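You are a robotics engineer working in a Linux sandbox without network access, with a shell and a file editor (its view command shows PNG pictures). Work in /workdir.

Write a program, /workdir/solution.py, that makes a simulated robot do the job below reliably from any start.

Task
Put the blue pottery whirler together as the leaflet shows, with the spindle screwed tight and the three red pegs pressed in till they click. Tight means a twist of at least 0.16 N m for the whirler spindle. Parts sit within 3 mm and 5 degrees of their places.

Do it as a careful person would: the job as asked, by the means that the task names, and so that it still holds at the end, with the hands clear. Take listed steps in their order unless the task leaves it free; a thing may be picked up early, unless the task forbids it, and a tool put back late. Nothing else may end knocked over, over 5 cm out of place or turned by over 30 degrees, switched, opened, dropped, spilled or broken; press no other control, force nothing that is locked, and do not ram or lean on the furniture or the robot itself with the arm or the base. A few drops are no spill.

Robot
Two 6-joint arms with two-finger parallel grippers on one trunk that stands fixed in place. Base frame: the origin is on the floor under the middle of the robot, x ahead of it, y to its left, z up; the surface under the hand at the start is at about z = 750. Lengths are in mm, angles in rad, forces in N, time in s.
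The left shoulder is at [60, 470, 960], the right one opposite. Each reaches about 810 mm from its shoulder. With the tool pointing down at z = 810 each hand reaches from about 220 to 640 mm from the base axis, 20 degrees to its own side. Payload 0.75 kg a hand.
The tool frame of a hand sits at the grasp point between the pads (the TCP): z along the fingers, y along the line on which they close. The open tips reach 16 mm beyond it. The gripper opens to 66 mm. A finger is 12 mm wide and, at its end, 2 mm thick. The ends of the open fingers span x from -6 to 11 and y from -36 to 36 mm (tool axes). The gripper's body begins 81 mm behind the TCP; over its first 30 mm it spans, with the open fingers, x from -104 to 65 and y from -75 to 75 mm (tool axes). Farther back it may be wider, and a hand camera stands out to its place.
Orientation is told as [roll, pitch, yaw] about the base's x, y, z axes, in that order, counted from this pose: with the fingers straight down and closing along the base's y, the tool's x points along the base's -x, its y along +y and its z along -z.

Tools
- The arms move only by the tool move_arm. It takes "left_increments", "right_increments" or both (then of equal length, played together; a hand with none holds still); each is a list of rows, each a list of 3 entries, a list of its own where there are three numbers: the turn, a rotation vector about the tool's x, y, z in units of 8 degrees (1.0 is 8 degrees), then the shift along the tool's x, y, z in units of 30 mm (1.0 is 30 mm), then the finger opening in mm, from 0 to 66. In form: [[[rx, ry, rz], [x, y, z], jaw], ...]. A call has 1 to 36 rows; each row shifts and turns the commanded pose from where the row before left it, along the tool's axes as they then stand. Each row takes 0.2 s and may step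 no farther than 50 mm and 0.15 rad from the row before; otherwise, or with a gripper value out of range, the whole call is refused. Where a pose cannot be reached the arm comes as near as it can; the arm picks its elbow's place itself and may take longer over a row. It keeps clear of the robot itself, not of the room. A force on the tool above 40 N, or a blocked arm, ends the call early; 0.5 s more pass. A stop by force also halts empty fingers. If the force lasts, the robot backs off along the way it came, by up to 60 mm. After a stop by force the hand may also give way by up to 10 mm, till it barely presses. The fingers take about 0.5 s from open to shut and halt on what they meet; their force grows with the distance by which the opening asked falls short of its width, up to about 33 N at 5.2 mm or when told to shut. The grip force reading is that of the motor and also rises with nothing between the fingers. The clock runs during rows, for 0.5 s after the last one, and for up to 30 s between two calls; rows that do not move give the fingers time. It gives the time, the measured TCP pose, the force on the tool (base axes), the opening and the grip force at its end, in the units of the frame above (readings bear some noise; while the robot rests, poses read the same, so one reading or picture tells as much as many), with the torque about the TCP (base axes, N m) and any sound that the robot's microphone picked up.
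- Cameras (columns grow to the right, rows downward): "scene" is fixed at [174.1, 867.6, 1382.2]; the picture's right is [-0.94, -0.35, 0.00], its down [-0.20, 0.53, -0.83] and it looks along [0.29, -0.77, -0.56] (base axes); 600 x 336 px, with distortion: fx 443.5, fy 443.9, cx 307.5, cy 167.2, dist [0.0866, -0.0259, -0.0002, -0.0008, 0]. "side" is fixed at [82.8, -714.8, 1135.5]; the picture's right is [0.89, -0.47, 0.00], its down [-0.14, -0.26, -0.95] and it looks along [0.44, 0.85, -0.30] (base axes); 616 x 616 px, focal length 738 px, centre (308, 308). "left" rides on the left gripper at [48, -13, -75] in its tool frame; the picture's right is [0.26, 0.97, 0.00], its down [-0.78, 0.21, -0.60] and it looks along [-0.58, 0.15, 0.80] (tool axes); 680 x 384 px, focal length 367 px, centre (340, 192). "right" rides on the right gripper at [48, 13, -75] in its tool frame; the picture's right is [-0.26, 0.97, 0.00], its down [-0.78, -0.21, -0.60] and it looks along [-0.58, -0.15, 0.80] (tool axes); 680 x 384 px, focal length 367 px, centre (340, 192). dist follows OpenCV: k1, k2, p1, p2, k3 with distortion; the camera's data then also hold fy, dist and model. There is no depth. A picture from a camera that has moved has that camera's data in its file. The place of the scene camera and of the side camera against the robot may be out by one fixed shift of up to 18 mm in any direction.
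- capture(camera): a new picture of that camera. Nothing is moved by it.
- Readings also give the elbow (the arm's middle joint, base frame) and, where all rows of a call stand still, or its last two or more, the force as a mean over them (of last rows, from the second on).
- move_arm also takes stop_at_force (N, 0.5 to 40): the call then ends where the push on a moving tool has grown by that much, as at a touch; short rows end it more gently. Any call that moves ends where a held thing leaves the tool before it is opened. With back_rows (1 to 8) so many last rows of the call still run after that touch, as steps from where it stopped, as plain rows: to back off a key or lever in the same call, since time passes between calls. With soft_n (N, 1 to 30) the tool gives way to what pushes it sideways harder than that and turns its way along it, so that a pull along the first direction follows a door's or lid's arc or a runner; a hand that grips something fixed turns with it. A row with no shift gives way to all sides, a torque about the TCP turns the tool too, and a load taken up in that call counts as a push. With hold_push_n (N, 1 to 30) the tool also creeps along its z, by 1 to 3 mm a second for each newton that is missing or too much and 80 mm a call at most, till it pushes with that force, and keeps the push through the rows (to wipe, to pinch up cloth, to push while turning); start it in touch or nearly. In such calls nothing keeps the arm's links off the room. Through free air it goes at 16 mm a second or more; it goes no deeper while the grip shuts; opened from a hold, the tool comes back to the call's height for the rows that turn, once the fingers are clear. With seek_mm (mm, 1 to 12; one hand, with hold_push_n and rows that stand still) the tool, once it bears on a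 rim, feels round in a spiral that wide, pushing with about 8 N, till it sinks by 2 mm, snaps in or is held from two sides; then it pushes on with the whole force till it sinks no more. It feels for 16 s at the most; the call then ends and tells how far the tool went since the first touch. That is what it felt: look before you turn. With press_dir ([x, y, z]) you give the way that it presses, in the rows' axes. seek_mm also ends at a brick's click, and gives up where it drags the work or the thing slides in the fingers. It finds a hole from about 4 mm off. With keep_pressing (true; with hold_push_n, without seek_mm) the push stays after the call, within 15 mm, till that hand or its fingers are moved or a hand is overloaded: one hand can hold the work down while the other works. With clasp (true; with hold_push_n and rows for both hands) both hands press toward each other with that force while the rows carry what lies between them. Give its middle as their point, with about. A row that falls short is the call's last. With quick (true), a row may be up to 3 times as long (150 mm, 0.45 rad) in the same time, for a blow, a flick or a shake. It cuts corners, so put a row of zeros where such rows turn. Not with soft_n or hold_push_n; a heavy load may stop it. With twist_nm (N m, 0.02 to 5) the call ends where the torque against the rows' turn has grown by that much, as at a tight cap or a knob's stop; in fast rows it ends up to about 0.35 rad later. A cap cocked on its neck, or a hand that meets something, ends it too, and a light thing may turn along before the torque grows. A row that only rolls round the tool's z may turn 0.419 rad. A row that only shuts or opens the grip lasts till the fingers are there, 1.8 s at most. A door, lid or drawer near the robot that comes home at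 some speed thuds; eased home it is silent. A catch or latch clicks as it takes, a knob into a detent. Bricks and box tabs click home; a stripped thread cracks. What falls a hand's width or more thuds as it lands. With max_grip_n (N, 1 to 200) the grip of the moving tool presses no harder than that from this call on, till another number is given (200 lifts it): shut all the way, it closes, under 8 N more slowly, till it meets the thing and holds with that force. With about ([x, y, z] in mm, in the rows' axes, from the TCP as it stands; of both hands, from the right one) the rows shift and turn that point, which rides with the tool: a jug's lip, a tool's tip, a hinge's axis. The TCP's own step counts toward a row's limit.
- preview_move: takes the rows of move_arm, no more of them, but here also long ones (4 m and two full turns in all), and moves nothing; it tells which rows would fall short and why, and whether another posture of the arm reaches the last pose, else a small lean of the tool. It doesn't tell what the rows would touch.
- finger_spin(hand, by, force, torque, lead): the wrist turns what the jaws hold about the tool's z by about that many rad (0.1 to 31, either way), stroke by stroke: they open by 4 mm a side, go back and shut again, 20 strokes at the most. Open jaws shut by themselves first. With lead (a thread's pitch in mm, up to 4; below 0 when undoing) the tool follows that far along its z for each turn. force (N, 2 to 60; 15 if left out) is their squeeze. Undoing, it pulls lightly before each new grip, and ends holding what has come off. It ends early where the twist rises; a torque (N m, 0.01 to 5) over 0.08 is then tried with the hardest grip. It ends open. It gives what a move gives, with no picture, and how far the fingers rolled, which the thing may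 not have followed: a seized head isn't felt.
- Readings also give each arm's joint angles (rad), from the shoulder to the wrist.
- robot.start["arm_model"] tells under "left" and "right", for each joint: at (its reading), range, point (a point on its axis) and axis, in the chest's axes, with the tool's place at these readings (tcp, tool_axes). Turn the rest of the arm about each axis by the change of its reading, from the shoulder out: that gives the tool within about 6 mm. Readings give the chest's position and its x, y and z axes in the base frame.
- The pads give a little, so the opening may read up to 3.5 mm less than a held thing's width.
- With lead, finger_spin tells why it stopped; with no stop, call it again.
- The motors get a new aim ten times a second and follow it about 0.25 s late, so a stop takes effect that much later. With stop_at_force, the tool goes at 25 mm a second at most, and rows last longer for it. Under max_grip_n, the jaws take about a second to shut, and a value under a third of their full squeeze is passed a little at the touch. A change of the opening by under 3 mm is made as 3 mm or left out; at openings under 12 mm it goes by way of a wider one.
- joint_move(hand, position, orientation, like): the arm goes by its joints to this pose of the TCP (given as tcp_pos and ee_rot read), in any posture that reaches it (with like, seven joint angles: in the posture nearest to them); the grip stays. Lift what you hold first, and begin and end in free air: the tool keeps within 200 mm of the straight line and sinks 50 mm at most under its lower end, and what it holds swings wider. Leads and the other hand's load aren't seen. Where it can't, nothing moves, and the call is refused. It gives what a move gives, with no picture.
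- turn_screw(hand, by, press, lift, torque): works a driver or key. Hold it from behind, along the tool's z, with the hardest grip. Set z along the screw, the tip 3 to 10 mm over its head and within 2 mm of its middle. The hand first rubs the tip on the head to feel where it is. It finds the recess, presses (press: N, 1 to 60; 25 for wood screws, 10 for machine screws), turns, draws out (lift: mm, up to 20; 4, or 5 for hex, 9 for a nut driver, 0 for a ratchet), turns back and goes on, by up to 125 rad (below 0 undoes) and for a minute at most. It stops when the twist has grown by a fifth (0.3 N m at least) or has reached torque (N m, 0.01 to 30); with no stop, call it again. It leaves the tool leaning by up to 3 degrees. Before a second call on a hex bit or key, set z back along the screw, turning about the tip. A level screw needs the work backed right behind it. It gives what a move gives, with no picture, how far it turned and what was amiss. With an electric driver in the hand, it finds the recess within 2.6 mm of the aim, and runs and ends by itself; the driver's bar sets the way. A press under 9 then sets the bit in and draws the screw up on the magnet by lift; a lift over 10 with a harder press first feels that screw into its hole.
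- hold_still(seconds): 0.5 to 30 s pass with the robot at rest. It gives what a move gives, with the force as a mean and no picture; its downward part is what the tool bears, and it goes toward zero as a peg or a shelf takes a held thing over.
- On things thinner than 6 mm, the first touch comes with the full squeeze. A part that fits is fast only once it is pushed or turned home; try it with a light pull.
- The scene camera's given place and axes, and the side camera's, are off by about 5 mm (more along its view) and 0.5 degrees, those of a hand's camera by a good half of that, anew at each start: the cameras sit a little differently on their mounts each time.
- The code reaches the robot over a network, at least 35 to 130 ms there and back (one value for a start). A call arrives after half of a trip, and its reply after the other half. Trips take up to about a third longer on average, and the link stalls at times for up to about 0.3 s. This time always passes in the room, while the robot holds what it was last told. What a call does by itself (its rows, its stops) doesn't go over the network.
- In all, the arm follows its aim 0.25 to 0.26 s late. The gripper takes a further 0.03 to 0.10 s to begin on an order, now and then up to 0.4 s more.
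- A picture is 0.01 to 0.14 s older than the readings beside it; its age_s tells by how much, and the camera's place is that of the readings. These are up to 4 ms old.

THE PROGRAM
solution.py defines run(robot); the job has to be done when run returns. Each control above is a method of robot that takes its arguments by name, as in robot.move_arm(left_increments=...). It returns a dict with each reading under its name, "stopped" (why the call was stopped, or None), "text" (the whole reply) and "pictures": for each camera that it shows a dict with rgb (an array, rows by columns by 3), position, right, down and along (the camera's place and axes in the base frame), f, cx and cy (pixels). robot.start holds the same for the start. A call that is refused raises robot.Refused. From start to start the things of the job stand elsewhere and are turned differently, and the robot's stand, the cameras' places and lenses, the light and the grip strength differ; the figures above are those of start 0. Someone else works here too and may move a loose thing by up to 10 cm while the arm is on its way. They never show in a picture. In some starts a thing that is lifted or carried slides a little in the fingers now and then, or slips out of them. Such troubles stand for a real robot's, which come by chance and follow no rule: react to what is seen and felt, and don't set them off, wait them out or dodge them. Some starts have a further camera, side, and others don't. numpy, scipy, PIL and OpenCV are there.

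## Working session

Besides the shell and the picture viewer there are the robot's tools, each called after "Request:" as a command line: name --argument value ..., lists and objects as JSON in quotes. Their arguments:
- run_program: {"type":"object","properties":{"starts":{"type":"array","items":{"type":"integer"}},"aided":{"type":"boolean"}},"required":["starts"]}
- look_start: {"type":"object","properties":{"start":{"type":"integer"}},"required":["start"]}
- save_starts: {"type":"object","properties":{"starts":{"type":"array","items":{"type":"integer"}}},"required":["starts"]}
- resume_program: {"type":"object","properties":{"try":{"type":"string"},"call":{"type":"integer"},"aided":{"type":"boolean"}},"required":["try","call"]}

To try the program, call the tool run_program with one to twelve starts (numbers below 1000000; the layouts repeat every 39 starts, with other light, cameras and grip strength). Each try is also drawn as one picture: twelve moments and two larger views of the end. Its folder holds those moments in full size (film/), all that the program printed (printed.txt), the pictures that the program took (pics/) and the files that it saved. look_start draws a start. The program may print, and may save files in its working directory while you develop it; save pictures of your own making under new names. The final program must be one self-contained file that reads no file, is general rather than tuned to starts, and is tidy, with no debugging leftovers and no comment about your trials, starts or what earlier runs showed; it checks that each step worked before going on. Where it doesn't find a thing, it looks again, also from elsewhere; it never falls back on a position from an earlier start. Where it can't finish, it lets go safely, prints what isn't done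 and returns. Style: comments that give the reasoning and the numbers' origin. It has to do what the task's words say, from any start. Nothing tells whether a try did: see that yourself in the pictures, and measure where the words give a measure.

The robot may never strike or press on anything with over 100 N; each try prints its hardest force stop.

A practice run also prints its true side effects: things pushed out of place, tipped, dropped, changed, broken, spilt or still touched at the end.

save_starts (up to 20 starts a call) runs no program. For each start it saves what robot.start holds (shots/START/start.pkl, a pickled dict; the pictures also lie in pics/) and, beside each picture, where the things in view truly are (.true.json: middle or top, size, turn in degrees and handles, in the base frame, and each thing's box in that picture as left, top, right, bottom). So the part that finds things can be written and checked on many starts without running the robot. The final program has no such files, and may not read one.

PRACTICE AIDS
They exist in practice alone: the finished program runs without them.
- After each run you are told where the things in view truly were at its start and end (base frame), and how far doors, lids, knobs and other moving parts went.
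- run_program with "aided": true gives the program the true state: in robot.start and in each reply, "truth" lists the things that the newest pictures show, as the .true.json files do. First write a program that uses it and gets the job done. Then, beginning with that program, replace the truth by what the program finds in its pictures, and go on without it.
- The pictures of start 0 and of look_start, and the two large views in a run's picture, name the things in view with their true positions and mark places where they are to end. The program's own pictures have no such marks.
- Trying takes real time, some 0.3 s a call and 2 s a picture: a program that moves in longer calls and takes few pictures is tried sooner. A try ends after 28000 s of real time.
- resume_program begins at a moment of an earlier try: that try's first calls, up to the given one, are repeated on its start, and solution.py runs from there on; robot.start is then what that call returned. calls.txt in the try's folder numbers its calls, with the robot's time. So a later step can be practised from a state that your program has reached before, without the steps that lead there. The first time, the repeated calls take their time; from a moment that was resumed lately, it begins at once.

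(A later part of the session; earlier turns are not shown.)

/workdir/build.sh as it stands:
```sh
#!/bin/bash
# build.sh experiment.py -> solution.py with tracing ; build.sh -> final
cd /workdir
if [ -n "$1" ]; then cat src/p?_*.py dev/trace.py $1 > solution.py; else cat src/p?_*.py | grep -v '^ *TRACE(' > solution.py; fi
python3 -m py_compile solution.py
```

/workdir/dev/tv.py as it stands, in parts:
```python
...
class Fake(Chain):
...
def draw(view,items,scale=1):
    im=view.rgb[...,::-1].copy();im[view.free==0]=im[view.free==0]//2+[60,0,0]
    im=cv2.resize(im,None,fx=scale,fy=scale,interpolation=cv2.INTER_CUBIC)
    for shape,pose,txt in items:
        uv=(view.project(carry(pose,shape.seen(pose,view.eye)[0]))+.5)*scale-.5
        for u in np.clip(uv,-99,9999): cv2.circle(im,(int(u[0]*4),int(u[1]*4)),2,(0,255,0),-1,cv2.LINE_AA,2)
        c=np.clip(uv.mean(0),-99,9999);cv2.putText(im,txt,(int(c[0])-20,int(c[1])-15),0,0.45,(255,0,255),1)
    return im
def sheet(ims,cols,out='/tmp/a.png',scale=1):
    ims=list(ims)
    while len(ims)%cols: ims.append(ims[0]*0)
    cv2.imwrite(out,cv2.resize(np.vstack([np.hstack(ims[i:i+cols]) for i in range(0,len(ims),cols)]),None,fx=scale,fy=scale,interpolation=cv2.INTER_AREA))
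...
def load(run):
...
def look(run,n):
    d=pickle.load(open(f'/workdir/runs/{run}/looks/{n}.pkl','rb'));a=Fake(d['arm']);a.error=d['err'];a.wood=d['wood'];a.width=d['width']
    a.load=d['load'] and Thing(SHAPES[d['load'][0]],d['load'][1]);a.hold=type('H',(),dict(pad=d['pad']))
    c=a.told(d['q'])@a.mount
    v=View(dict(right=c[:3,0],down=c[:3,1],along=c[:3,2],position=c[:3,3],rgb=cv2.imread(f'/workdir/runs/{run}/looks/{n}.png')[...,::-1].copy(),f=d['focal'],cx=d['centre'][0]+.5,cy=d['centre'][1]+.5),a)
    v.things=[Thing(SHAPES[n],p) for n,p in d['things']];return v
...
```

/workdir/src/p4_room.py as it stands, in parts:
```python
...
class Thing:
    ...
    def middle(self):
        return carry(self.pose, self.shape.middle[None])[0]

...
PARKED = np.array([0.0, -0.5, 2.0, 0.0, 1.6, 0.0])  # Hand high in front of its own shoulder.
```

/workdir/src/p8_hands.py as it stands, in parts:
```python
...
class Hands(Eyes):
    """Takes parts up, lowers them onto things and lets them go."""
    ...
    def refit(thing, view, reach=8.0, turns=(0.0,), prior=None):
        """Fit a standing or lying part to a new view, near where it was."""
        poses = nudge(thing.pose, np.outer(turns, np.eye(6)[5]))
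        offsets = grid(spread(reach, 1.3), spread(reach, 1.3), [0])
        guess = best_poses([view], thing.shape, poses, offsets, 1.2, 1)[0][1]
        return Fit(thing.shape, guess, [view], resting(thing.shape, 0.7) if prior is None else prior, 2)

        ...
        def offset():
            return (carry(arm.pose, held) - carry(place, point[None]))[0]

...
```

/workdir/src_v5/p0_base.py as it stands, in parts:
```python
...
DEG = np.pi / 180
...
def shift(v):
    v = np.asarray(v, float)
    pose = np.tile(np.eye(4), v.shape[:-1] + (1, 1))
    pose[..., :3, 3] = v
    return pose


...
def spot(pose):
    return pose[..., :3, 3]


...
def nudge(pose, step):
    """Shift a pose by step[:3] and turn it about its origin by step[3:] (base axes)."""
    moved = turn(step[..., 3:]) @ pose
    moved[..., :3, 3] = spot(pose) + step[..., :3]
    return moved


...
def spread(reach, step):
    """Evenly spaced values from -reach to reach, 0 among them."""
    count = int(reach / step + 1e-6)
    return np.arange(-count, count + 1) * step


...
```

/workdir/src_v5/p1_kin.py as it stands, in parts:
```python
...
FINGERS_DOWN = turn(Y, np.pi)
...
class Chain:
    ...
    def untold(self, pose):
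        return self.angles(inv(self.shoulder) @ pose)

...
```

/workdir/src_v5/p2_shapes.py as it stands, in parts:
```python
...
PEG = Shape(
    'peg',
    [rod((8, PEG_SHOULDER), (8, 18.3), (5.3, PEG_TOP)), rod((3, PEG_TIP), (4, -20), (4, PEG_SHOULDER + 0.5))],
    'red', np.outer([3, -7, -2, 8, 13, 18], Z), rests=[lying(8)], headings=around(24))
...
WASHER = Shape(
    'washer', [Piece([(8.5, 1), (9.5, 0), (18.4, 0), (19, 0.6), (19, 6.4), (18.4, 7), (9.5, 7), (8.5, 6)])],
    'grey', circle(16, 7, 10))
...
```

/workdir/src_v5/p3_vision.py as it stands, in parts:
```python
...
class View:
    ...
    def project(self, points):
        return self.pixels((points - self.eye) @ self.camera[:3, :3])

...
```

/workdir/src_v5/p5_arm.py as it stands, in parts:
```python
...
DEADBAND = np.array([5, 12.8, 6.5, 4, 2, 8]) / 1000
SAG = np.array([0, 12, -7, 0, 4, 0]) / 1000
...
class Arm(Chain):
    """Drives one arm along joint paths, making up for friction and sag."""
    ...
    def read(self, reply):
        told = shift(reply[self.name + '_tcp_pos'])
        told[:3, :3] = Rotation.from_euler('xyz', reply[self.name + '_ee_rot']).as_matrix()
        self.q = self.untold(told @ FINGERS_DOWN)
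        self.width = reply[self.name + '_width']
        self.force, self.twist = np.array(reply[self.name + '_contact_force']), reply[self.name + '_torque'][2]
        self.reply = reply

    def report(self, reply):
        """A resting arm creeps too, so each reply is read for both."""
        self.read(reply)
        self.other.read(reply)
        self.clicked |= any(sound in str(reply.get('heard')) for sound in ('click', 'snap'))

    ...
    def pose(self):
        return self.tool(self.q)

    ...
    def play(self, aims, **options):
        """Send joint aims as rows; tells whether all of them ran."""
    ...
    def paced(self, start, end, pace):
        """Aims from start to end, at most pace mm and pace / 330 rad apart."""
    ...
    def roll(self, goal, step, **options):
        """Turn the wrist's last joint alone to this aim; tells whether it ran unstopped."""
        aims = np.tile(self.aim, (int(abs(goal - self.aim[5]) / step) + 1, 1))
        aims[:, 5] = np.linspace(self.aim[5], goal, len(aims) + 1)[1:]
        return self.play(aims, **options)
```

```bash
cd /workdir && cat dev/lg.py; python3 dev/lg.py 034_start6 374 374 386 | cut -c1-230; python3 dev/lg.py 034_start4 221 221 238 | cut -c1-230
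```

```text
# lg.py RUN lookN from to : joints, true-ish tool place, force and nearest things per call
exec(open('/workdir/dev/tv.py').read())
run=sys.argv[1];L=pickle.load(open(f'/workdir/runs/{run}/log.pkl','rb'));v=look(run,int(sys.argv[2]));a=v.arm;h=a.name
for n,k,arg,out in L:
    if int(sys.argv[3])<=n<=int(sys.argv[4]):
        told=shift(out[h+'_tcp_pos']);told[:3,:3]=Rotation.from_euler('xyz',out[h+'_ee_rot']).as_matrix();q=a.untold(told@FINGERS_DOWN);T=a.tool(q)
        P=carry(T,np.r_[BODY,both_fingers(FINGER,out[h+'_width']).reshape(-1,3)]);d=[(float(t.distance(P).min().round(1)),t.shape.name,carry(inv(T),P)[t.distance(P).argmin()].round().tolist()) for t in v.things]
        print(n,q,spot(T).round(1),out[h+'_contact_force'],out[h+'_width'],*sorted(d,key=lambda x:x[0])[0],'minx',P[:,0].min().round(),out['stopped'] or '')
print(T[:3,:3].T.ravel())
375 [ 0.51  0.45  1.8  -0.01  0.87  1.46] [430.4 264.5 814.5] [0.0, -1.3, 3.4] 54.1 8.0 head [8.0, -30.0, 16.0] minx 350.0 
376 [ 0.51  0.46  1.8  -0.03  0.87  1.49] [431.1 267.5 810.6] [-5.2, 2.6, 1.7] 54.1 4.6 head [8.0, -27.0, 16.0] minx 350.0 
377 [ 0.51  0.46  1.8  -0.03  0.87  1.49] [431.4 267.4 810.5] [-0.8, 0.7, -2.9] 54.1 4.6 head [8.0, 27.0, 16.0] minx 350.0 
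378 [ 0.51  0.46  1.8  -0.03  0.87  1.48] [431.5 266.2 810.6] [4.0, -2.6, -3.8] 54.1 4.2 head [8.0, 27.0, 16.0] minx 350.0 
379 [ 0.51  0.46  1.8  -0.03  0.87  1.49] [431.2 267.9 810.9] [0.8, 0.3, -4.1] 54.1 5.0 head [8.0, 27.0, 16.0] minx 350.0 
380 [ 0.51  0.46  1.8  -0.03  0.87  1.49] [431.9 266.6 811.9] [2.2, -1.2, -3.8] 54.1 5.2 head [8.0, -27.0, 16.0] minx 351.0 
381 [ 0.51  0.47  1.8  -0.02  0.84  1.48] [433.1 263.9 805.1] [1.0, -1.8, 12.6] 54.2 1.1 head [8.0, 27.0, 16.0] minx 351.0 
382 [ 0.51  0.48  1.8  -0.03  0.85  1.49] [433.  263.7 805. ] [-6.9, 2.7, 10.6] 54.1 1.1 head [8.0, 27.0, 16.0] minx 351.0 
383 [ 0.52  0.48  1.79 -0.05  0.85  1.51] [432.9 263.3 805.2] [-5.6, 1.5, 9.7] 54.1 0.9 head [8.0, 27.0, 16.0] minx 350.0 
384 [ 0.51  0.48  1.79 -0.02  0.85  1.48] [433.1 263.5 804.9] [-4.4, 2.6, 11.3] 54.1 0.8 head [8.0, 27.0, 16.0] minx 352.0 
385 [ 0.52  0.47  1.81 -0.04  0.82  1.49] [432.9 263.4 805.5] [2.3, -2.8, 10.1] 54.4 0.9 head [8.0, 27.0, 16.0] minx 350.0 
386 [ 0.52  0.46  1.82 -0.04  0.82  1.5 ] [432.9 263.6 805.5] [2.9, -2.4, 9.8] 54.4 1.0 head [8.0, 27.0, 16.0] minx 349.0 
[-0.61 -0.79 -0.09 -0.79  0.61 -0.02  0.07  0.05 -1.  ]
222 [ 1.2   1.02  0.81  0.01  0.91 -0.01] [ 300.1 -140.   803.3] [-6.2, 14.7, 2.0] 51.5 7.4 washer [8.0, -26.0, 16.0] minx 207.0 
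223 [ 1.2   1.03  0.78  0.02  0.93 -0.01] [ 300.6 -144.9  809.9] [-4.9, 12.7, 1.5] 51.5 12.0 washer [8.0, -26.0, 16.0] minx 207.0 
224 [ 1.2   1.03  0.78 -0.    0.94 -0.01] [ 301.5 -139.9  804.2] [-5.7, 10.2, 1.7] 51.5 6.9 washer [8.0, -26.0, 16.0] minx 208.0 
225 [ 1.2   1.04  0.77  0.01  0.94 -0.01] [ 300.7 -140.6  803.2] [-6.8, 15.1, 1.4] 51.5 6.9 washer [8.0, -26.0, 16.0] minx 208.0 
226 [ 1.2   1.05  0.74  0.02  0.96 -0.01] [ 299.3 -143.5  806.4] [-6.6, 15.7, 1.2] 51.5 9.4 washer [8.0, 26.0, 16.0] minx 207.0 
227 [ 1.2   1.05  0.74  0.01  0.97 -0.01] [ 300.1 -139.8  800.7] [-4.2, 12.0, 1.4] 51.5 6.1 washer [3.0, -26.0, 16.0] minx 208.0 
228 [ 1.2   1.06  0.73  0.01  0.98 -0.01] [ 300.7 -142.3  805.2] [-4.6, 15.3, 1.1] 51.5 8.4 washer [8.0, -26.0, 16.0] minx 208.0 
229 [ 1.2   1.07  0.72  0.02  1.   -0.01] [ 298.2 -140.7  800.7] [-6.7, 15.5, 1.3] 51.5 6.8 washer [3.0, 26.0, 16.0] minx 207.0 
230 [ 1.2   1.07  0.69  0.01  1.01 -0.01] [ 300.3 -142.6  804. ] [-6.6, 14.9, 1.6] 51.5 8.0 washer [8.0, -26.0, 16.0] minx 208.0 
231 [ 1.2   1.08  0.68  0.01  1.02 -0.01] [ 300.5 -143.   802.1] [-3.0, 6.5, 1.2] 51.5 7.1 washer [3.0, -26.0, 16.0] minx 209.0 
232 [ 1.2   1.1   0.66  0.02  1.04 -0.01] [ 299.5 -141.8  799.4] [-3.0, 7.3, 1.0] 51.5 6.6 washer [-2.0, -26.0, 16.0] minx 208.0 
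233 [ 1.2   1.07  0.77  0.02  0.89 -0.01] [ 301.1 -144.1  786.1] [3.8, -12.2, -2.1] 51.5 0.9 board [8.0, -29.0, 16.0] minx 208.0 
234 [ 1.2   1.07  0.77  0.02  0.9  -0.02] [ 301.6 -144.1  786.1] [-6.7, 14.4, 2.8] 51.5 0.9 board [8.0, -29.0, 16.0] minx 209.0 
235 [ 1.2   1.08  0.76  0.01  0.91 -0.01] [ 301.5 -143.8  786.1] [-5.9, 14.4, 2.6] 51.5 0.8 board [8.0, -29.0, 16.0] minx 208.0 
236 [ 1.2   1.08  0.75  0.02  0.92 -0.01] [ 301.3 -144.4  786.1] [-5.9, 15.0, 2.9] 51.5 0.9 board [8.0, 29.0, 16.0] minx 209.0 
237 [ 1.2   1.08  0.75  0.02  0.92 -0.01] [ 301.3 -144.5  786.2] [-5.5, 14.4, 2.8] 51.5 1.0 board [8.0, 29.0, 16.0] minx 209.0 
238 [ 1.2   1.08  0.75  0.02  0.92 -0.01] [ 301.4 -144.6  786.2] [-6.1, 13.6, 1.6] 51.5 1.0 board [8.0, 29.0, 16.0] minx 209.0 
[-0.32  0.86 -0.39  0.94  0.35 -0.    0.14 -0.37 -0.92]
```

```bash
cd /workdir && cat dev/tv.py; python3 dev/lg.py 034_start6 328 328 338 | cut -c1-230; ls runs/034_start6/looks | tr '\n' ' '; grep -n -B7 "not between" runs/033_start12/trace.txt | cut -c1-200
```

```text
# offline helpers: load library, posed views of run 004
import glob,pickle,time,json,sys
exec(''.join(open(f).read() for f in sorted(glob.glob('/workdir/src/p?_*.py'))))
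np.set_printoptions(precision=2,suppress=True,linewidth=220)
class Fake(Chain):
    width=66.;load=None
    def __init__(s,n): Chain.__init__(s,n);s.name=n
def draw(view,items,scale=1):
    im=view.rgb[...,::-1].copy();im[view.free==0]=im[view.free==0]//2+[60,0,0]
    im=cv2.resize(im,None,fx=scale,fy=scale,interpolation=cv2.INTER_CUBIC)
    for shape,pose,txt in items:
        uv=(view.project(carry(pose,shape.seen(pose,view.eye)[0]))+.5)*scale-.5
        for u in np.clip(uv,-99,9999): cv2.circle(im,(int(u[0]*4),int(u[1]*4)),2,(0,255,0),-1,cv2.LINE_AA,2)
        c=np.clip(uv.mean(0),-99,9999);cv2.putText(im,txt,(int(c[0])-20,int(c[1])-15),0,0.45,(255,0,255),1)
    return im
def sheet(ims,cols,out='/tmp/a.png',scale=1):
    ims=list(ims)
    while len(ims)%cols: ims.append(ims[0]*0)
    cv2.imwrite(out,cv2.resize(np.vstack([np.hstack(ims[i:i+cols]) for i in range(0,len(ims),cols)]),None,fx=scale,fy=scale,interpolation=cv2.INTER_AREA))
def run_pics(run,hands=('left','right')):
    out=[]
    for f in sorted(glob.glob(f'/workdir/runs/{run}/pics/*.json')):
        h=f[:-5].split('_')[-1]
        if h in hands:
            p=json.load(open(f));p=p.get('camera',p) if 'position' not in p else p
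            p={k:np.array(v) if isinstance(v,list) else v for k,v in p.items()};p['rgb']=cv2.imread(f[:-4]+'png')[...,::-1].copy();p['file']=f
            out.append((h,p))
    return out
def load(run):
    d=pickle.load(open(f'/workdir/runs/{run}/views.pkl','rb'));A={}
    for n,err,w in zip(('left','right'),d['err'],d['wood']): A[n]=Fake(n);A[n].error=err;A[n].wood=w
    V=[]
    for n,q,width,png in d['views']:
        a=A[n];a.width=width;c=a.told(q)@a.mount
        V.append(View(dict(right=c[:3,0],down=c[:3,1],along=c[:3,2],position=c[:3,3],rgb=cv2.imdecode(png,1),f=367.4,cx=340,cy=192),a))
    for a in A.values(): a.wood=np.median(np.hstack([v.wood() for v in V if v.arm is a]),1)
    return A,V,d['foot']
def truth(run):
    i=int(run.split('start')[1])%39;T={}
    for f in glob.glob(f'/workdir/shots/{i}/pics/*.true.json'):
        for x in json.load(open(f))['things']: T[(x['name'],tuple(x['centre']))]=x
    return list(T.values())
RUNS=['008_start0','009_start7','009_start13','009_start24','009_start27']
SHAPES={s.name:s for s in (FOOT,SPINDLE,PEG,WASHER,BALL_RING,HEAD,BOARD,LEAFLET,RIM,SHEET)}
def look(run,n):
    d=pickle.load(open(f'/workdir/runs/{run}/looks/{n}.pkl','rb'));a=Fake(d['arm']);a.error=d['err'];a.wood=d['wood'];a.width=d['width']
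    a.load=d['load'] and Thing(SHAPES[d['load'][0]],d['load'][1]);a.hold=type('H',(),dict(pad=d['pad']))
    c=a.told(d['q'])@a.mount
    v=View(dict(right=c[:3,0],down=c[:3,1],along=c[:3,2],position=c[:3,3],rgb=cv2.imread(f'/workdir/runs/{run}/looks/{n}.png')[...,::-1].copy(),f=d['focal'],cx=d['centre'][0]+.5,cy=d['centre'][1]+.5),a)
    v.things=[Thing(SHAPES[n],p) for n,p in d['things']];return v
def state(path):
    class U(pickle.Unpickler):
        def persistent_load(s,p): return SHAPES[p[1]] if p[0]=='shape' else None if p[0]=='robot' else globals()[p[1]]
    return U(open(path,'rb')).load()
TRACE=lambda *a:0
329 [ 0.57  0.76  1.45 -0.41  0.56 -2.34] [ 561.7 -189.6  781. ] [-9.1, -5.4, 2.5] 29.8 8.1 peg [-2.0, -15.0, 16.0] minx 391.0 
330 [ 0.57  0.76  1.46 -0.44  0.53 -2.31] [ 564.3 -189.1  781.5] [5.9, 2.9, -1.0] 29.8 8.8 peg [-3.0, -15.0, 16.0] minx 392.0 
331 [ 0.57  0.76  1.46 -0.44  0.53 -2.32] [ 563.  -189.9  779.8] [5.0, 3.3, -0.2] 29.8 7.3 peg [-2.0, -15.0, 16.0] minx 391.0 
332 [ 0.56  0.8   1.42 -0.41  0.54 -2.34] [ 568.3 -188.4  768.3] [-9.6, -5.4, 3.0] 29.8 6.6 peg [8.0, 15.0, 16.0] minx 398.0 
333 [ 0.56  0.8   1.43 -0.44  0.52 -2.31] [ 569.6 -189.1  767.5] [7.2, 4.2, -0.9] 29.8 6.5 peg [8.0, -15.0, 16.0] minx 398.0 
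334 [ 0.56  0.8   1.43 -0.44  0.52 -2.31] [ 568.8 -189.7  766.7] [1.1, -0.1, -0.6] 0.0 -6.7 peg [-5.0, -1.0, 7.0] minx 397.0 
335 [ 0.56  0.8   1.44 -0.45  0.52 -2.3 ] [ 568.3 -190.6  765.9] [0.4, -0.5, -1.4] 29.9 5.2 peg [8.0, -15.0, 16.0] minx 397.0 
336 [ 0.57  0.73  1.49 -0.44  0.53 -2.3 ] [ 556.5 -189.6  786.7] [9.9, 5.8, -4.7] 29.9 11.9 peg [-2.0, -15.0, 16.0] minx 385.0 
337 [ 0.58  0.61  1.53 -0.38  0.61 -2.36] [ 546.7 -191.5  835.6] [8.6, 5.6, -3.4] 66.0 39.6 board [-2.0, -33.0, 16.0] minx 375.0 
338 [ 0.58  0.61  1.53 -0.38  0.61 -2.36] [ 546.3 -191.6  835.6] [9.5, 5.1, -4.6] 66.0 39.5 board [-2.0, -33.0, 16.0] minx 375.0 
[ 0.87  0.06  0.48  0.08 -1.   -0.01  0.48  0.05 -0.88]
10.pkl 10.png 100.pkl 100.png 113.pkl 113.png 12.pkl 12.png 124.pkl 124.png 139.pkl 139.png 14.pkl 14.png 149.pkl 149.png 155.pkl 155.png 16.pkl 16.png 169.pkl 169.png 18.pkl 18.png 188.pkl 188.png 203.pkl 203.png 205.pkl 205.png 21.pkl 21.png 226.pkl 226.png 229.pkl 229.png 232.pkl 232.png 24.pkl 24.png 247.pkl 247.png 251.pkl 251.png 26.pkl 26.png 270.pkl 270.png 272.pkl 272.png 275.pkl 275.png 28.pkl 28.png 282.pkl 282.png 285.pkl 285.png 3.pkl 3.png 30.pkl 30.png 303.pkl 303.png 305.pkl 305.png 312.pkl 312.png 315.pkl 315.png 32.pkl 32.png 326.pkl 326.png 328.pkl 328.png 34.pkl 34.png 342.pkl 342.png 345.pkl 345.png 348.pkl 348.png 36.pkl 36.png 374.pkl 374.png 39.pkl 39.png 390.pkl 390.png 399.pkl 399.png 402.pkl 402.png 417.pkl 417.png 42.pkl 42.png 420.pkl 420.png 424.pkl 424.png 426.pkl 426.png 428.pkl 428.png 444.pkl 444.png 45.pkl 45.png 454.pkl 454.png 457.pkl 457.png 473.pkl 473.png 477.pkl 477.png 48.pkl 48.png 490.pkl 490.png 493.pkl 493.png 5.pkl 5.png 512.pkl 512.png 514.pkl 514.png 525.pkl 525.png 528.pkl 528.png 541.pkl 541.png 545.pkl 545.png 566.pkl 566.png 62.pkl 62.png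 65.pkl 65.png 76.pkl 76.png 79.pkl 79.png 8.pkl 8.png 97.pkl 97.png 335-#491 t1203 c211 step <<run_path>.Job object at 0x7ff9595aa660>
336-#491 t1203 c213 plan <peg [378.69   8.79 758.  ] z[-0.85  0.53  0.  ]> 2.54 left H(w16 jaw30 h5 tilt-42 c0.0) P[0. 0. 0.]z[0. 0. 1.] None
337-#494 t1219 c214 before <peg [378.69   8.79 758.  ] z[-0.85  0.53  0.  ]> [peg [381.94   7.35 756.76] z[-0.86  0.52  0.01] m0.94 v1.00 t0.96]
338-#505 t1233 c214 near [ 0.46 -2.03  1.93]
339-#508 t1237 c214 at [0.61 0.68 0.15] [-1.4  3.5  2.2]
340-#509 t1239 c214 gripped 0.00 [0.71 1.05 0.02] [-0.6  2.   1.2]
341-#510 t1241 c214 released [ 0.2  -1.36  1.15]
342:#512 t1245 c214 trouble the peg is not between the fingers attempt:2231 press_in:2163 fetch:1838 take:1611 grasp:1607
```

```bash
cd /workdir && cat > /tmp/v1.py <<'EOF'
exec(open('/workdir/dev/tv.py').read())
ims=[]
for run,n,near in (('034_start6',328,(572,-189)),('033_start12',494,(380,8)),('034_start6',205,(312,-127))):
    v=look(run,n)
    t=min([t for t in v.things if t.shape in (PEG,WASHER)],key=lambda t:norm(t.middle[:2]-near))
    fit=Hands.refit(t,v,turns=spread(12,6)*DEG if t.shape is PEG else [0.])
    print(spot(fit.pose),fit.pose[:3,2],fit.match,v.eye, np.sqrt(np.diag(inv(fit.knowledge+1e-3*np.eye(6))))[:3])
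    im=draw(v,[(t.shape,fit.pose,'')],3);c=(v.project(t.middle)*3).astype(int)
    ims.append(cv2.getRectSubPix(im,(560,480),tuple(map(float,c))))
sheet(ims,3)
EOF
OMP_NUM_THREADS=1 python3 /tmp/v1.py; grep "calib\|things" runs/034_start6/trace.txt | cut -c1-200 | tail -18; ls runs/034_start6/film
```

```text
[ 573.26 -189.38  757.3 ] [1.   0.08 0.01] 0.7191011235955056 [ 553.5  -202.68  927.91] [0.15 0.16 0.83]
[382.32   7.17 756.63] [-0.86  0.52  0.  ] 0.9433962264150944 [233.59  77.36 815.83] [1.93 0.88 0.73]
[ 310.7  -124.68  775.72] [-0. -0.  1.] 0.6712328767123288 [256.77 -30.25 900.04] [0.42 0.73 0.87]
#3 t9 c4 calib right [foot [456.56  65.73 758.04] z[ 0.02 -0.03  1.  ] m0.87 v0.94 t0.81] 0.03
#5 t16 c5 calib right [foot [470.54  49.93 747.41] z[0.   0.04 1.  ] m0.91 v1.00 t0.98] 0.73
#8 t31 c6 calib right [foot [472.38  57.7  747.77] z[-0.    0.01  1.  ] m0.85 v1.00 t0.84] 2.04
#10 t38 c7 calib right [foot [472.96  58.65 750.26] z[ 0. -0.  1.] m0.94 v0.94 t0.82] 1.80
#12 t42 c8 calib right [foot [472.23  57.11 750.19] z[ 0. -0.  1.] m0.93 v0.94 t0.79] 2.24
#14 t43 c9 calib right [foot [472.01  57.36 750.02] z[ 0. -0.  1.] m0.83 v0.93 t0.78] 2.19
#16 t51 c10 calib right [foot [471.09  57.66 750.14] z[-0. -0.  1.] m0.90 v0.96 t0.98] 2.25
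#18 t53 c11 calib right [foot [470.9   57.49 750.18] z[-0. -0.  1.] m0.88 v0.94 t0.98] 2.22
#21 t62 c12 calib left [foot [459.37  55.18 755.27] z[0.02 0.07 1.  ] m0.89 v0.88 t0.95] 2.22
#24 t73 c13 calib left [foot [455.98  77.06 746.73] z[ 0.   -0.03  1.  ] m0.86 v0.97 t0.97] 2.22
#26 t79 c14 calib left [foot [460.46  63.93 751.05] z[0. 0. 1.] m0.93 v0.84 t0.86] 2.22
#28 t85 c15 calib left [foot [461.32  66.57 749.38] z[-0.01 -0.    1.  ] m0.92 v1.00 t0.91] 2.22
#30 t92 c16 calib left [foot [461.19  66.31 750.52] z[ 0. -0.  1.] m0.91 v0.91 t0.84] 2.44
#32 t98 c17 calib left [foot [458.89  65.52 749.61] z[ 0.   -0.01  1.  ] m0.88 v0.87 t0.83] 2.58
#34 t102 c19 calib left [foot [459.89  66.67 749.62] z[-0.  0.  1.] m0.89 v0.93 t0.75] 2.56
#36 t109 c20 calib left [foot [459.4   66.64 750.52] z[-0.  0.  1.] m0.91 v0.99 t0.97] 2.61
#45 t146 c63 things <foot [459.34  66.43 750.  ] z[0. 0. 1.]> <leaflet [646.63  56.91 755.46] z[0.49 0.08 0.87]> <head [430.9  267.32 750.  ] z[0. 0. 1.]> <peg [ 571.04 -188.09  758.  ] z[1.   0.05 0.
00_0s.png
01_31s.png
02_79s.png
03_109s.png
04_182s.png
05_235s.png
06_342s.png
07_432s.png
08_535s.png
09_670s.png
10_936s.png
11_1078s.png
```

View /tmp/a.png

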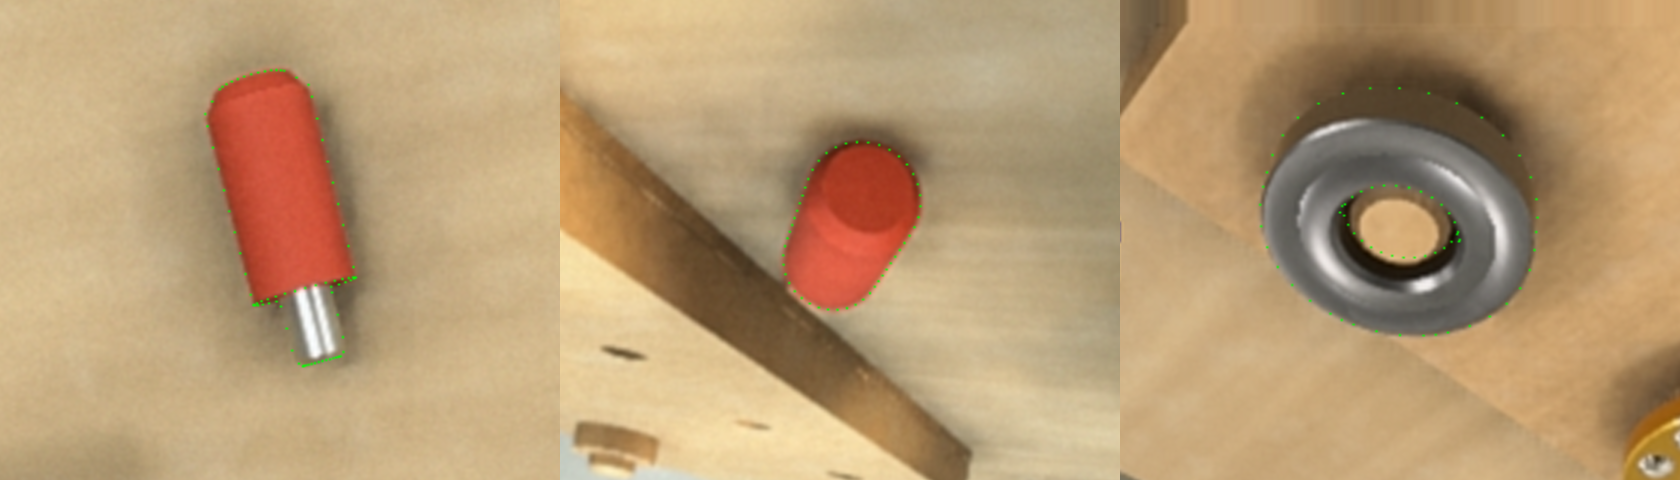

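```bash
cd /workdir && for r in runs/02[5-9]* runs/03*; do awk -v r=$r '/ before /{b=$5; if($5=="<ball") b="<ballring"} / at /{at=$0} / gripped /{g=$5} / lifted /{ if (b=="<washer"||b=="<ballring") {split(at,A,"[][]"); print b, g, $5, A[2], r}}' $r/trace.txt 2>/dev/null; done | awk '{d=$2-$3; if (d>0.8||d<-0.8||$2<35.5) print "BAD",$0; else n++} END{print n}'; cat > /tmp/v2.py <<'EOF'
exec(open('/workdir/dev/tv.py').read())
np.set_printoptions(precision=1)
run,h,a,b=sys.argv[1],sys.argv[2],int(sys.argv[3]),int(sys.argv[4])
L=pickle.load(open(f'/workdir/runs/{run}/log.pkl','rb'));A=Fake(h);cmd=None;q0=None
for n,k,arg,out in L:
    told=shift(out[h+'_tcp_pos']);told[:3,:3]=Rotation.from_euler('xyz',out[h+'_ee_rot']).as_matrix();told=told@FINGERS_DOWN;q=A.untold(told)
    if cmd is None:
        st=pickle.load(open(f'/workdir/shots/{int(run.split("start")[1])}/start.pkl','rb'));t=shift(st[h+'_tcp_pos']);t[:3,:3]=Rotation.from_euler('xyz',st[h+'_ee_rot']).as_matrix();cmd=t@FINGERS_DOWN
    for r in arg.get(h+'_increments',[]): cmd=cmd@nudge(np.eye(4),np.r_[np.array(r[1])*30,np.array(r[0])*8*DEG])
    if out['stopped'] and h+'_increments' in arg: cmd=told
    aim=A.untold(cmd)
    if a<=n<=b: print(n,'daim',(aim-aim0)*1000,'dq',(q-q0)*1000,'q-aim',(q-aim)*1000)
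    q0,aim0=q,aim
EOF
python3 /tmp/v2.py 034_start4 left 219 238
```

```text
BAD <washer 36.90 23.30 -0.    1.17 -1.69 runs/034_start6
45
220 daim [ 749.3  -43.7  199.8 -476.7 -729.  1898.9] dq [ 741.2  -11.4  139.5 -506.2 -690.8 1920.9] q-aim [ -4.2  12.8 -33.1 -20.9  21.7  22.3]
222 daim [  -3.9  196.8 -267.7   16.2   45.6  -20.5] dq [   2.3  199.8 -275.3    6.3   56.5  -10.9] q-aim [  2.   15.8 -40.7 -30.8  32.7  31.9]
223 daim [  2.2   5.6 -32.7  -2.2  17.8  11.6] dq [ -0.2   8.2 -36.2   9.1  18.    0.9] q-aim [ -0.4  18.4 -44.2 -19.5  32.9  21.1]
224 daim [ -0.2   8.2   2.9 -14.   18.    0.9] dq [  0.2   5.8   1.6 -17.3  16.5   0.4] q-aim [ -0.   15.9 -45.5 -22.8  31.4  20.6]
225 daim [  0.2   5.8 -15.6  14.1  10.8   0.4] dq [-0.9  4.6 -5.9  9.6  2.4 -2.7] q-aim [ -1.   14.7 -35.8 -27.3  23.1  17.5]
226 daim [ -0.9   4.6 -19.8   4.7  12.3  -2.7] dq [  0.6   8.7 -28.2  11.9  19.6  -1.5] q-aim [  0.4  18.9 -44.2 -20.1  30.3  18.7]
227 daim [  0.6   8.7   3.  -13.2   8.3  11. ] dq [ -0.2   7.1   0.7 -12.2  10.1   6.9] q-aim [ -0.3  17.3 -46.5 -19.1  32.1  14.6]
228 daim [ -0.2   7.1 -30.9   9.   19.5 -18.3] dq [ -0.    2.3 -18.2   2.2   8.9  -5.8] q-aim [ -0.2  12.5 -33.8 -25.9  21.5  27.1]
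229 daim [-0.   2.3  4.6  1.2  5.6 17.1] dq [-0.1 10.5 -9.8 10.7 17.4  1.7] q-aim [ -0.3  20.7 -48.2 -16.3  33.3  11.7]
230 daim [ -0.1  10.5 -29.6  -9.   15.6  -8.4] dq [  0.1   5.3 -20.5  -8.    9.1   3.6] q-aim [ -0.1  15.5 -39.1 -15.4  26.8  23.7]
231 daim [ 0.1  5.3 -7.4  2.6 10.  -7.8] dq [  0.1  10.3 -15.1  -0.7   8.9  -6. ] q-aim [ -0.1  20.5 -46.8 -18.7  25.7  25.5]
232 daim [  0.1  10.3 -16.5  -0.7  20.5  17.3] dq [ -0.   14.1 -22.9   2.8  25.9  -0.2] q-aim [ -0.2  24.3 -53.2 -15.2  31.1   8. ]
233 daim [  -5.4  -38.4  122.8    9.7 -154.6  -20.5] dq [  -0.7  -28.6  118.     1.4 -150.4   -1.6] q-aim [  4.5  34.1 -58.1 -23.5  35.3  26.9]
234 daim [  4.7  23.9 -30.1  -5.5  21.    9.3] dq [-0.7  2.9 -6.5  0.   5.6 -2.4] q-aim [ -0.9  13.1 -34.4 -18.   19.9  15.2]
235 daim [-0.7  2.9 -6.6  6.   6.5 -2.4] dq [  0.9   4.8 -11.5  -3.9  13.6   7. ] q-aim [  0.7  15.  -39.3 -27.8  27.1  24.6]
236 daim [  0.9   4.8 -10.8  -3.6  10.4  -4.1] dq [-0.4  2.9 -5.8  4.2  2.9 -1.1] q-aim [ -0.6  13.1 -34.3 -20.   19.6  27.6]
237 daim [-0.4  2.9 -6.6 -2.   6.3 10. ] dq [ 0.1  0.4 -1.1 -0.   0.7  0.1] q-aim [ -0.1  10.6 -28.8 -18.   14.   17.7]
238 daim [ 0.  0.  0.  0. -0. -0.] dq [-0.1  0.8 -1.6  0.   0.8 -0.1] q-aim [ -0.2  11.4 -30.4 -18.   14.8  17.6]
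```

```bash
cd /workdir && python3 /tmp/v2.py 034_start4 left 1 480 | awk '{i=index($0,"q-aim"); if (NR%12==0) print $1, substr($0,i)}' | head -45; grep TEXT runs/034_start4/trace.txt | cut -c1-260 | head -20
```

```text
#148 t434 c74 TEXT ['stopped in row 16 (left hand): the torque grew by the amount asked; the commanded pose is now the measured one'] []
#381 t806 c131 TEXT ['heard: snap'] ['heard']
#415 t860 c137 TEXT ['heard: snap'] ['heard']
#470 t930 c141 TEXT ['heard: snap'] ['heard']Traceback (most recent call last):
  File "/tmp/v2.py", line 12, in <module>
    if a<=n<=b: print(n,'daim',(aim-aim0)*1000,'dq',(q-q0)*1000,'q-aim',(q-aim)*1000)
                                    ^^^^
NameError: name 'aim0' is not defined. Did you mean: 'aim'?
```

```bash
cd /workdir && cp /tmp/v2.py dev/aims.py; python3 dev/aims.py 034_start4 left 3 480 | awk '{i=index($0,"q-aim"); if (NR%9==0) print $1, substr($0,i)}' | head -50
```

```text
17 q-aim [-15.4  -4.4   7.8  14.9  -0.3  -7.9]
32 q-aim [-5.1  3.3 -4.4  0.3 -0.5  0.4]
48 q-aim [  4.7  19.3  -8.9  24.5   7.2 -12.3]
58 q-aim [-6.2  2.8  0.5  2.3  1.3  4.7]
69 q-aim [  1.5  11.2 -10.1  -0.6   0.9   2.8]
78 q-aim [ 1.6 -3.3 -2.3  3.6  2.8  4.4]
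88 q-aim [ -0.3  11.8 -18.1  -1.    6.8   0.5]
98 q-aim [-0.1 11.7 -9.6 -4.1 10.5  2.1]
108 q-aim [ -0.1  11.7 -10.4   0.1   0.9   1.2]
119 q-aim [-0.7 26.2  1.8 -0.4 -0.1  4.2]
128 q-aim [-0.  21.3  7.8 -2.4 -0.2 -2.6]
138 q-aim [  1.5  -0.4 -10.9   1.3   9.6  -1. ]
148 q-aim [0. 0. 0. 0. 0. 0.]
158 q-aim [ -9.3 -29.5  25.9  21.4  -6.9  -2.5]
169 q-aim [-11.2 -32.5  31.4  20.2  -5.4   0.6]
179 q-aim [-11.3 -33.2  31.8  20.2  -5.2   0.5]
190 q-aim [  3.7   3.9 -14.5 -31.9  14.   31. ]
199 q-aim [ -1.7  19.2 -43.4 -16.4  26.7  19.5]
210 q-aim [ -1.2 -16.    6.5   6.4 -12.1   8.7]
220 q-aim [ -4.2  12.8 -33.1 -20.9  21.7  22.3]
230 q-aim [ -0.1  15.5 -39.1 -15.4  26.8  23.7]
239 q-aim [ -0.1  39.  -33.2 -16.8  14.   14.8]
249 q-aim [ -2.8  72.1 -77.6 -16.   47.3  16.5]
259 q-aim [  2.7  11.1   8.7 -15.6   2.5  28.6]
269 q-aim [ 10.3 -16.    7.2 -17.1   2.4  36. ]
280 q-aim [ 1.   9.8 15.1 -0.5 -6.1 10.8]
289 q-aim [ 1.3  8.2  7.7  4.3 -7.9 18.5]
298 q-aim [  0.6  -9.3 -18.5  -9.3   7.   21.8]
308 q-aim [ -3.9 -24.5  22.2  19.5  -1.   10.7]
317 q-aim [ -5.4 -27.7  25.6  19.5  -1.3  11.2]
327 q-aim [ 2.7 -2.  13.  12.9 -8.3  8.2]
338 q-aim [ 4.6 27.4  7.5  4.   0.4 19. ]
347 q-aim [  3.7  -9.7   7.9   4.6 -15.   12.5]
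357 q-aim [ -7.9 -28.1  25.2  20.4  -3.7   1.9]
367 q-aim [ -9.3 -30.1  29.4  19.3  -4.    3.5]
378 q-aim [-10.3 -30.4  29.9  19.2  -3.2   4.5]
388 q-aim [-11.2 -31.1  29.7  19.2  -2.3   5.6]
398 q-aim [-11.7 -31.4  29.9  19.2  -2.2   5.1]
409 q-aim [-12.2 -32.   30.   19.2  -2.7   5.6]
418 q-aim [-12.2 -32.7  30.1  19.2  -3.1   5.6]
429 q-aim [ -1.9  11.2 -41.9  -1.8  12.7  22.8]
438 q-aim [ -2.1  12.7 -25.8   2.4  10.3  10.5]
448 q-aim [ -3.1   1.7  25.3   8.6 -13.8 -10.6]
458 q-aim [ -3.3   4.7  28.   14.3 -20.  -16.6]
467 q-aim [ -8.  -23.6  22.8  22.1 -15.4  -9.5]
477 q-aim [ -7.9   4.3  32.5  11.1 -24.6   4.5]
```

```bash
cd /workdir && cat > dev/offset.py <<'EOF'
# offset.py RUN hand : rigid offset between believed and effective command, per stretch between stops
exec(open('/workdir/dev/tv.py').read())
from scipy.optimize import least_squares
np.set_printoptions(precision=1)
def told_of(out,h):
    t=shift(out[h+'_tcp_pos']);t[:3,:3]=Rotation.from_euler('xyz',out[h+'_ee_rot']).as_matrix();return t@FINGERS_DOWN
for run in sys.argv[2:]:
    h=sys.argv[1];L=pickle.load(open(f'/workdir/runs/{run}/log.pkl','rb'));A=Fake(h)
    cmd=told_of(pickle.load(open(f'/workdir/shots/{int(run.split("start")[1])}/start.pkl','rb')),h);segs=[[cmd,0,[]]]
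    for n,k,arg,out in L:
        told=told_of(out,h);rows=arg.get(h+'_increments',[])
        for r in rows: cmd=cmd@nudge(np.eye(4),np.r_[np.array(r[1])*30,np.array(r[0])*8*DEG])
        if out['stopped'] and rows: cmd=told;segs.append([cmd,n,[]])
        elif rows: segs[-1][2].append((cmd,A.untold(told)))
    for c0,n,S in segs:
        if len(S)<30: continue
        C=np.array([s[0] for s in S]);Q=np.array([s[1] for s in S])
        f=lambda x:((Q-A.untold(c0@nudge(np.eye(4),x[:6]*[1,1,1,.001,.001,.001])@inv(c0)@C)-SAG)/(DEADBAND+.003)).ravel()
        r=least_squares(f,np.zeros(6),loss='soft_l1');print(run,n,len(S),'mm,mrad (tool axes at stop)',r.x,'rms',np.sqrt(np.mean(f(r.x*0)**2)).round(2),np.sqrt(np.mean(r.fun**2)).round(2))
EOF
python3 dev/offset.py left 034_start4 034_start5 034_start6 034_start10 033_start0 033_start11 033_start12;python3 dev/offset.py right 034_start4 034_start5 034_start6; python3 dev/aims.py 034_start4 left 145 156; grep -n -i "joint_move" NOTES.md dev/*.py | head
```

```text
034_start4 0 104 mm,mrad (tool axes at stop) [ 0.6 -0.1 -2.1  4.4 -5.4 -2. ] rms 0.83 0.76
034_start4 148 196 mm,mrad (tool axes at stop) [ -1.6   0.8  -8.1 -11.5 -13.6 -17. ] rms 2.15 0.88
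034_start5 0 104 mm,mrad (tool axes at stop) [ 0.3 -1.9 -1.5  7.  -2.1  1.8] rms 1.15 0.84
034_start5 149 149 mm,mrad (tool axes at stop) [ -2.9  -0.3  -7.   -4.2 -16.8 -10.1] rms 1.56 0.95
034_start6 0 103 mm,mrad (tool axes at stop) [ 0.9 -0.7 -4.8  9.  -6.7  2.2] rms 0.8 0.71
034_start6 221 195 mm,mrad (tool axes at stop) [ -7.3  -1.6 -10.6   3.4 -26.1   1.1] rms 1.71 0.83
034_start10 0 79 mm,mrad (tool axes at stop) [-0.   0.  -4.2  7.8 -6.6 -1.6] rms 0.73 0.66
034_start10 170 175 mm,mrad (tool axes at stop) [ -2.6   0.3  -8.2  -5.6 -20.3  -4.8] rms 1.44 0.9
033_start0 0 81 mm,mrad (tool axes at stop) [ 0.4  0.2 -4.3 13.5 -5.7  0.9] rms 0.96 0.68
033_start0 191 219 mm,mrad (tool axes at stop) [  0.6  -1.8  -7.6  14.7   7.9 -10.4] rms 1.54 0.91
033_start11 0 79 mm,mrad (tool axes at stop) [-0.   0.9 -3.7  9.2 -0.4 -1.9] rms 0.78 0.61
033_start11 147 144 mm,mrad (tool axes at stop) [  1.7  -1.   -7.3  13.7   8.8 -11.5] rms 1.6 0.85
033_start12 0 65 mm,mrad (tool axes at stop) [-0.6  0.6 -4.7 12.8 -4.7 -3.3] rms 0.96 0.67
033_start12 220 181 mm,mrad (tool axes at stop) [  0.4  -1.7  -7.9  17.3   2.4 -14.7] rms 1.87 0.88
034_start4 0 118 mm,mrad (tool axes at stop) [  0.4   0.3  -5.9 -12.5  -4.5  -0.6] rms 1.26 1.0
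034_start5 0 161 mm,mrad (tool axes at stop) [ -0.6   0.   -6.2  -4.7 -12.8   2. ] rms 1.41 1.0
034_start6 0 170 mm,mrad (tool axes at stop) [ -1.5  -1.4  -4.9  -3.9 -11.6   2.2] rms 1.18 1.0
145 daim [  0.4 -16.7  16.9  -3.1 -11.8  13.7] dq [ 0.2  2.9 -2.4 -7.7 -3.8  8.9] q-aim [  0.2  10.2 -20.3  -0.5  17.2  -3. ]
146 daim [ 0.  0.  0. -0.  0.  0.] dq [-0.3 -0.6  4.3 -1.2 -5.3  3.2] q-aim [ -0.1   9.7 -16.   -1.8  11.9   0.2]
147 daim [   -0.      0.     -0.     -0.      0.  -2136.4] dq [    2.1     0.1     2.6     0.2   -14.1 -2126.1] q-aim [  2.1   9.7 -13.4  -1.5  -2.2  10.5]
148 daim [   3.1    7.3   -9.    -0.1   -2.7 -803.9] dq [   1.    -2.4    4.4    1.4   -0.5 -814.5] q-aim [0. 0. 0. 0. 0. 0.]
149 daim [  0.  -0.   0.   0.  -0. -20.] dq [0. 0. 0. 0. 0. 0.] q-aim [ 0.  0. -0.  0.  0. 20.]
150 daim [  0.   0.   0.   0.   0. -20.] dq [-0.3  0.5 -0.9  0.7  1.1 -6.5] q-aim [-0.3  0.5 -0.9  0.7  1.1 33.5]
151 daim [  0.   0.  -0.  -0.   0. -20.] dq [  0.3  -0.5   1.   -0.9  -1.2 -10.3] q-aim [ 0.1 -0.   0.1 -0.2 -0.1 43.1]
152 daim [-0.  0. -0.  0.  0.  0.] dq [0. 0. 0. 0. 0. 0.] q-aim [ 0.1 -0.   0.1 -0.2 -0.1 43.1]
153 daim [-0.   0.   0.   0.   0.  43.1] dq [ 0.5  1.1 -2.1 -1.4  2.5  4. ] q-aim [ 0.6  1.1 -2.  -1.6  2.4  4. ]
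154 daim [0. 0. 0. 0. 0. 0.] dq [-0.   0.  -0.   0.1  0.   5.9] q-aim [ 0.5  1.1 -2.1 -1.5  2.5 10. ]
155 daim [  0.3 -62.6 -29.7   0.   65.7  10.4] dq [ -0.3 -48.6 -17.1   3.3  54.9  10.4] q-aim [-0.  15.1 10.6  1.7 -8.3 10. ]
156 daim [ -0.2 -32.5 -27.8   3.2  52.5  10.7] dq [  0.6 -23.3 -39.2   0.3  66.7   7.4] q-aim [ 0.8 24.3 -0.8 -1.1  5.9  6.7]
dev/e5.py:11:    r=robot.joint_move(hand='right',position=[280,-450,1060],orientation=[0,0,0]);print(r['text'])
dev/e5.py:13:    r=robot.joint_move(hand='left',position=[340,150,1030],orientation=[0,0,0]);print(r['text'])
```

```bash
cd /workdir && cat > dev/e20.py <<'EOF'
def run(robot):
    np.set_printoptions(precision=1,suppress=True,linewidth=200)
    L,R=Arm(robot,'left'),Arm(robot,'right');L.other,R.other=R,L
    P=[PARKED,np.array([.5,0,1.7,0,1.3,1.5]),np.array([1.0,0.45,1.1,0.3,1.3,-1.]),np.array([.3,0.45,1.0,-.5,1.3,2.]),PARKED]
    def tour(tag):
        print(tag)
        for p in P:
            L.play(L.paced(L.aim,p,44));print('  ',(L.q-p)*1000)
    def sync(q):
        T=L.told(q);r=robot.joint_move(hand='left',position=spot(T).tolist(),orientation=Rotation.from_matrix((T@inv(FINGERS_DOWN))[:3,:3]).as_euler('xyz').tolist(),like=robot.start['left_joint angles'])
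        print([l for l in r['text'].split('\n') if not l.startswith(('right','chest'))]);L.report(r);L.aim=q.copy();print('after sync',(L.q-q)*1000)
    print(robot.start['left_ee_rot'],robot.start['left_tcp_pos'])
    tour('start');tour('again')
    sync(PARKED);tour('synced')
    L.play(L.paced(L.aim,P[2],44));print(L.roll(1,0.06,twist_nm=0.02),L.reply['stopped']);tour('stopped')
    sync(PARKED+[0,0,0,0,0,.5]);tour('synced')
EOF
./build.sh dev/e20.py
```

```text
(no output)
```

Request:
run_program --starts '[4]' --aided true

```text
start 4: the program ran to its end; ended at 109 s after 29 calls; force stops 0; side effects: none; picture: runs/035_start4/film.png
truly, at the start (base frame, mm): bearing washer middle [300.0, -150.0, 779.0], turned 93.0 degrees; ball ring middle [375.0, -146.0, 780.0], turned 93.0 degrees; bearing washer middle [450.0, -143.0, 779.0], turned 93.0 degrees; spoked whirler head middle [390.0, 314.0, 770.0], turned 105.0 degrees; whirler spindle middle [541.0, 257.0, 763.0], turned -130.0 degrees; centring peg middle [615.0, -169.0, 758.0], turned 69.0 degrees; centring peg middle [565.0, 81.0, 758.0], turned -32.0 degrees; centring peg middle [510.0, 12.0, 758.0], turned 164.0 degrees; whirler parts board middle [388.0, -116.0, 765.0], turned -87.0 degrees; cast whirler foot middle [460.0, 115.0, 771.0], turned -90.0 degrees; leaflet middle [710.0, 171.0, 883.0], turned -92.0 degrees
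truly, at the end (base frame, mm): bearing washer middle [300.0, -150.0, 779.0], turned 93.0 degrees; ball ring middle [375.0, -146.0, 780.0], turned 93.0 degrees; bearing washer middle [450.0, -143.0, 779.0], turned 93.0 degrees; spoked whirler head middle [390.0, 314.0, 770.0], turned 105.0 degrees; whirler spindle middle [541.0, 257.0, 763.0], turned -130.0 degrees; centring peg middle [615.0, -169.0, 758.0], turned 69.0 degrees; centring peg middle [565.0, 81.0, 758.0], turned -32.0 degrees; centring peg middle [510.0, 12.0, 758.0], turned 164.0 degrees; whirler parts board middle [388.0, -116.0, 765.0], turned -87.0 degrees; cast whirler foot middle [460.0, 115.0, 771.0], turned -90.0 degrees
truly, parts that move: door lever turns from 0 (shut) to 40 (open) degrees: -0 at the start, -0 to -0 on the way, -0 at the end
[0.014, 0.016, -0.004] [363.4, 206.7, 1041.3]
start
   [-14.9  -5.4   6.7  16.6  -3.4 -12.5]
   [ -6.3 -11.9  13.6   6.   -0.   -7.9]
   [ -4.6  -3.5   4.4 -10.7   3.7   7.9]
   [ 1.3  3.4  5.3 15.8  4.  -5.8]
   [-7.6 -0.4  2.8 12.2 -4.7 -5.3]
again
   [-9.7 -3.5  6.3 14.4 -5.1 -9.3]
   [ -9.4 -11.2  17.8   6.8  -4.9 -13.1]
   [ -2.6  -5.7  11.  -13.2  -3.9  12.9]
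   [ 3.4  2.9 20.5 13.5 -3.9 -2.1]
   [-10.2  -3.6   6.1  16.1  -5.9  -0.9]
['clock: 40.7', 'left_tcp_pos: [274.8, 471.0, 1071.7]', 'left_ee_rot: [-0.005, -0.04, 0.007]', 'left_contact_force: [-0.8, 0.3, 0.8]', 'left_torque: [-0.04, -0.09, 0.08]', 'left_width: 66.0', 'left_gripper_force: 0.1', 'left_joint angles: [-0.009, -0.503, 0.0, 2.007, 0.005, 1.597, -0.003]', 'left_elbow: [-31.8, 469.0, 1252.1]']
after sync [-9.4 -3.4  8.4  5.1 -3.4 -2.3]
synced
   [-9.4 -3.4  8.4  5.1 -3.4 -2.3]
   [-5.3  0.1 20.3  1.5  6.  -3. ]
   [ 4.5  9.7 15.7 -8.2  0.7 11. ]
   [ 3.8 16.6 23.4  6.2 -3.5 -4.1]
   [ 7.6 11.9  0.8 -4.2  0.9  7.4]
False stopped in row 4 (left hand): the torque grew by the amount asked; the commanded pose is now the measured one
stopped
   [-22.8  -0.9  15.2  33.3 -18.8 -27.4]
   [-10.2 -11.7  17.4  17.9 -11.2 -15.6]
   [ -4.8  -9.8  11.   -3.7 -11.4   8.7]
   [-3.  -2.3  9.9 29.5 -5.  -7.3]
   [-17.1   3.7   9.2  28.7 -15.9 -14.7]
['clock: 89.3', 'left_tcp_pos: [274.6, 470.4, 1069.8]', 'left_ee_rot: [-0.016, -0.026, 0.492]', 'left_contact_force: [-2.3, 0.8, -1.6]', 'left_torque: [-0.03, -0.05, -0.1]', 'left_width: 66.0', 'left_gripper_force: 0.1', 'left_joint angles: [-0.003, -0.497, 0.0, 2.009, 0.002, 1.6, 0.489]', 'left_elbow: [-31.1, 469.9, 1252.0]']
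after sync [ -3.7   2.   10.8   1.9  -1.6 -11.8]
synced
   [-1.8  3.2 10.5  1.9 -0.2  3.3]
   [-5.2  4.9 20.2  0.4 -1.8 -8.8]
   [-5.6  7.2 18.1 -5.1 -0.3  8.4]
   [ 4.7 17.8 27.1  3.6 -3.8 -3.2]
   [10.4 11.2  1.7 -3.3 -3.3  8.3]
```

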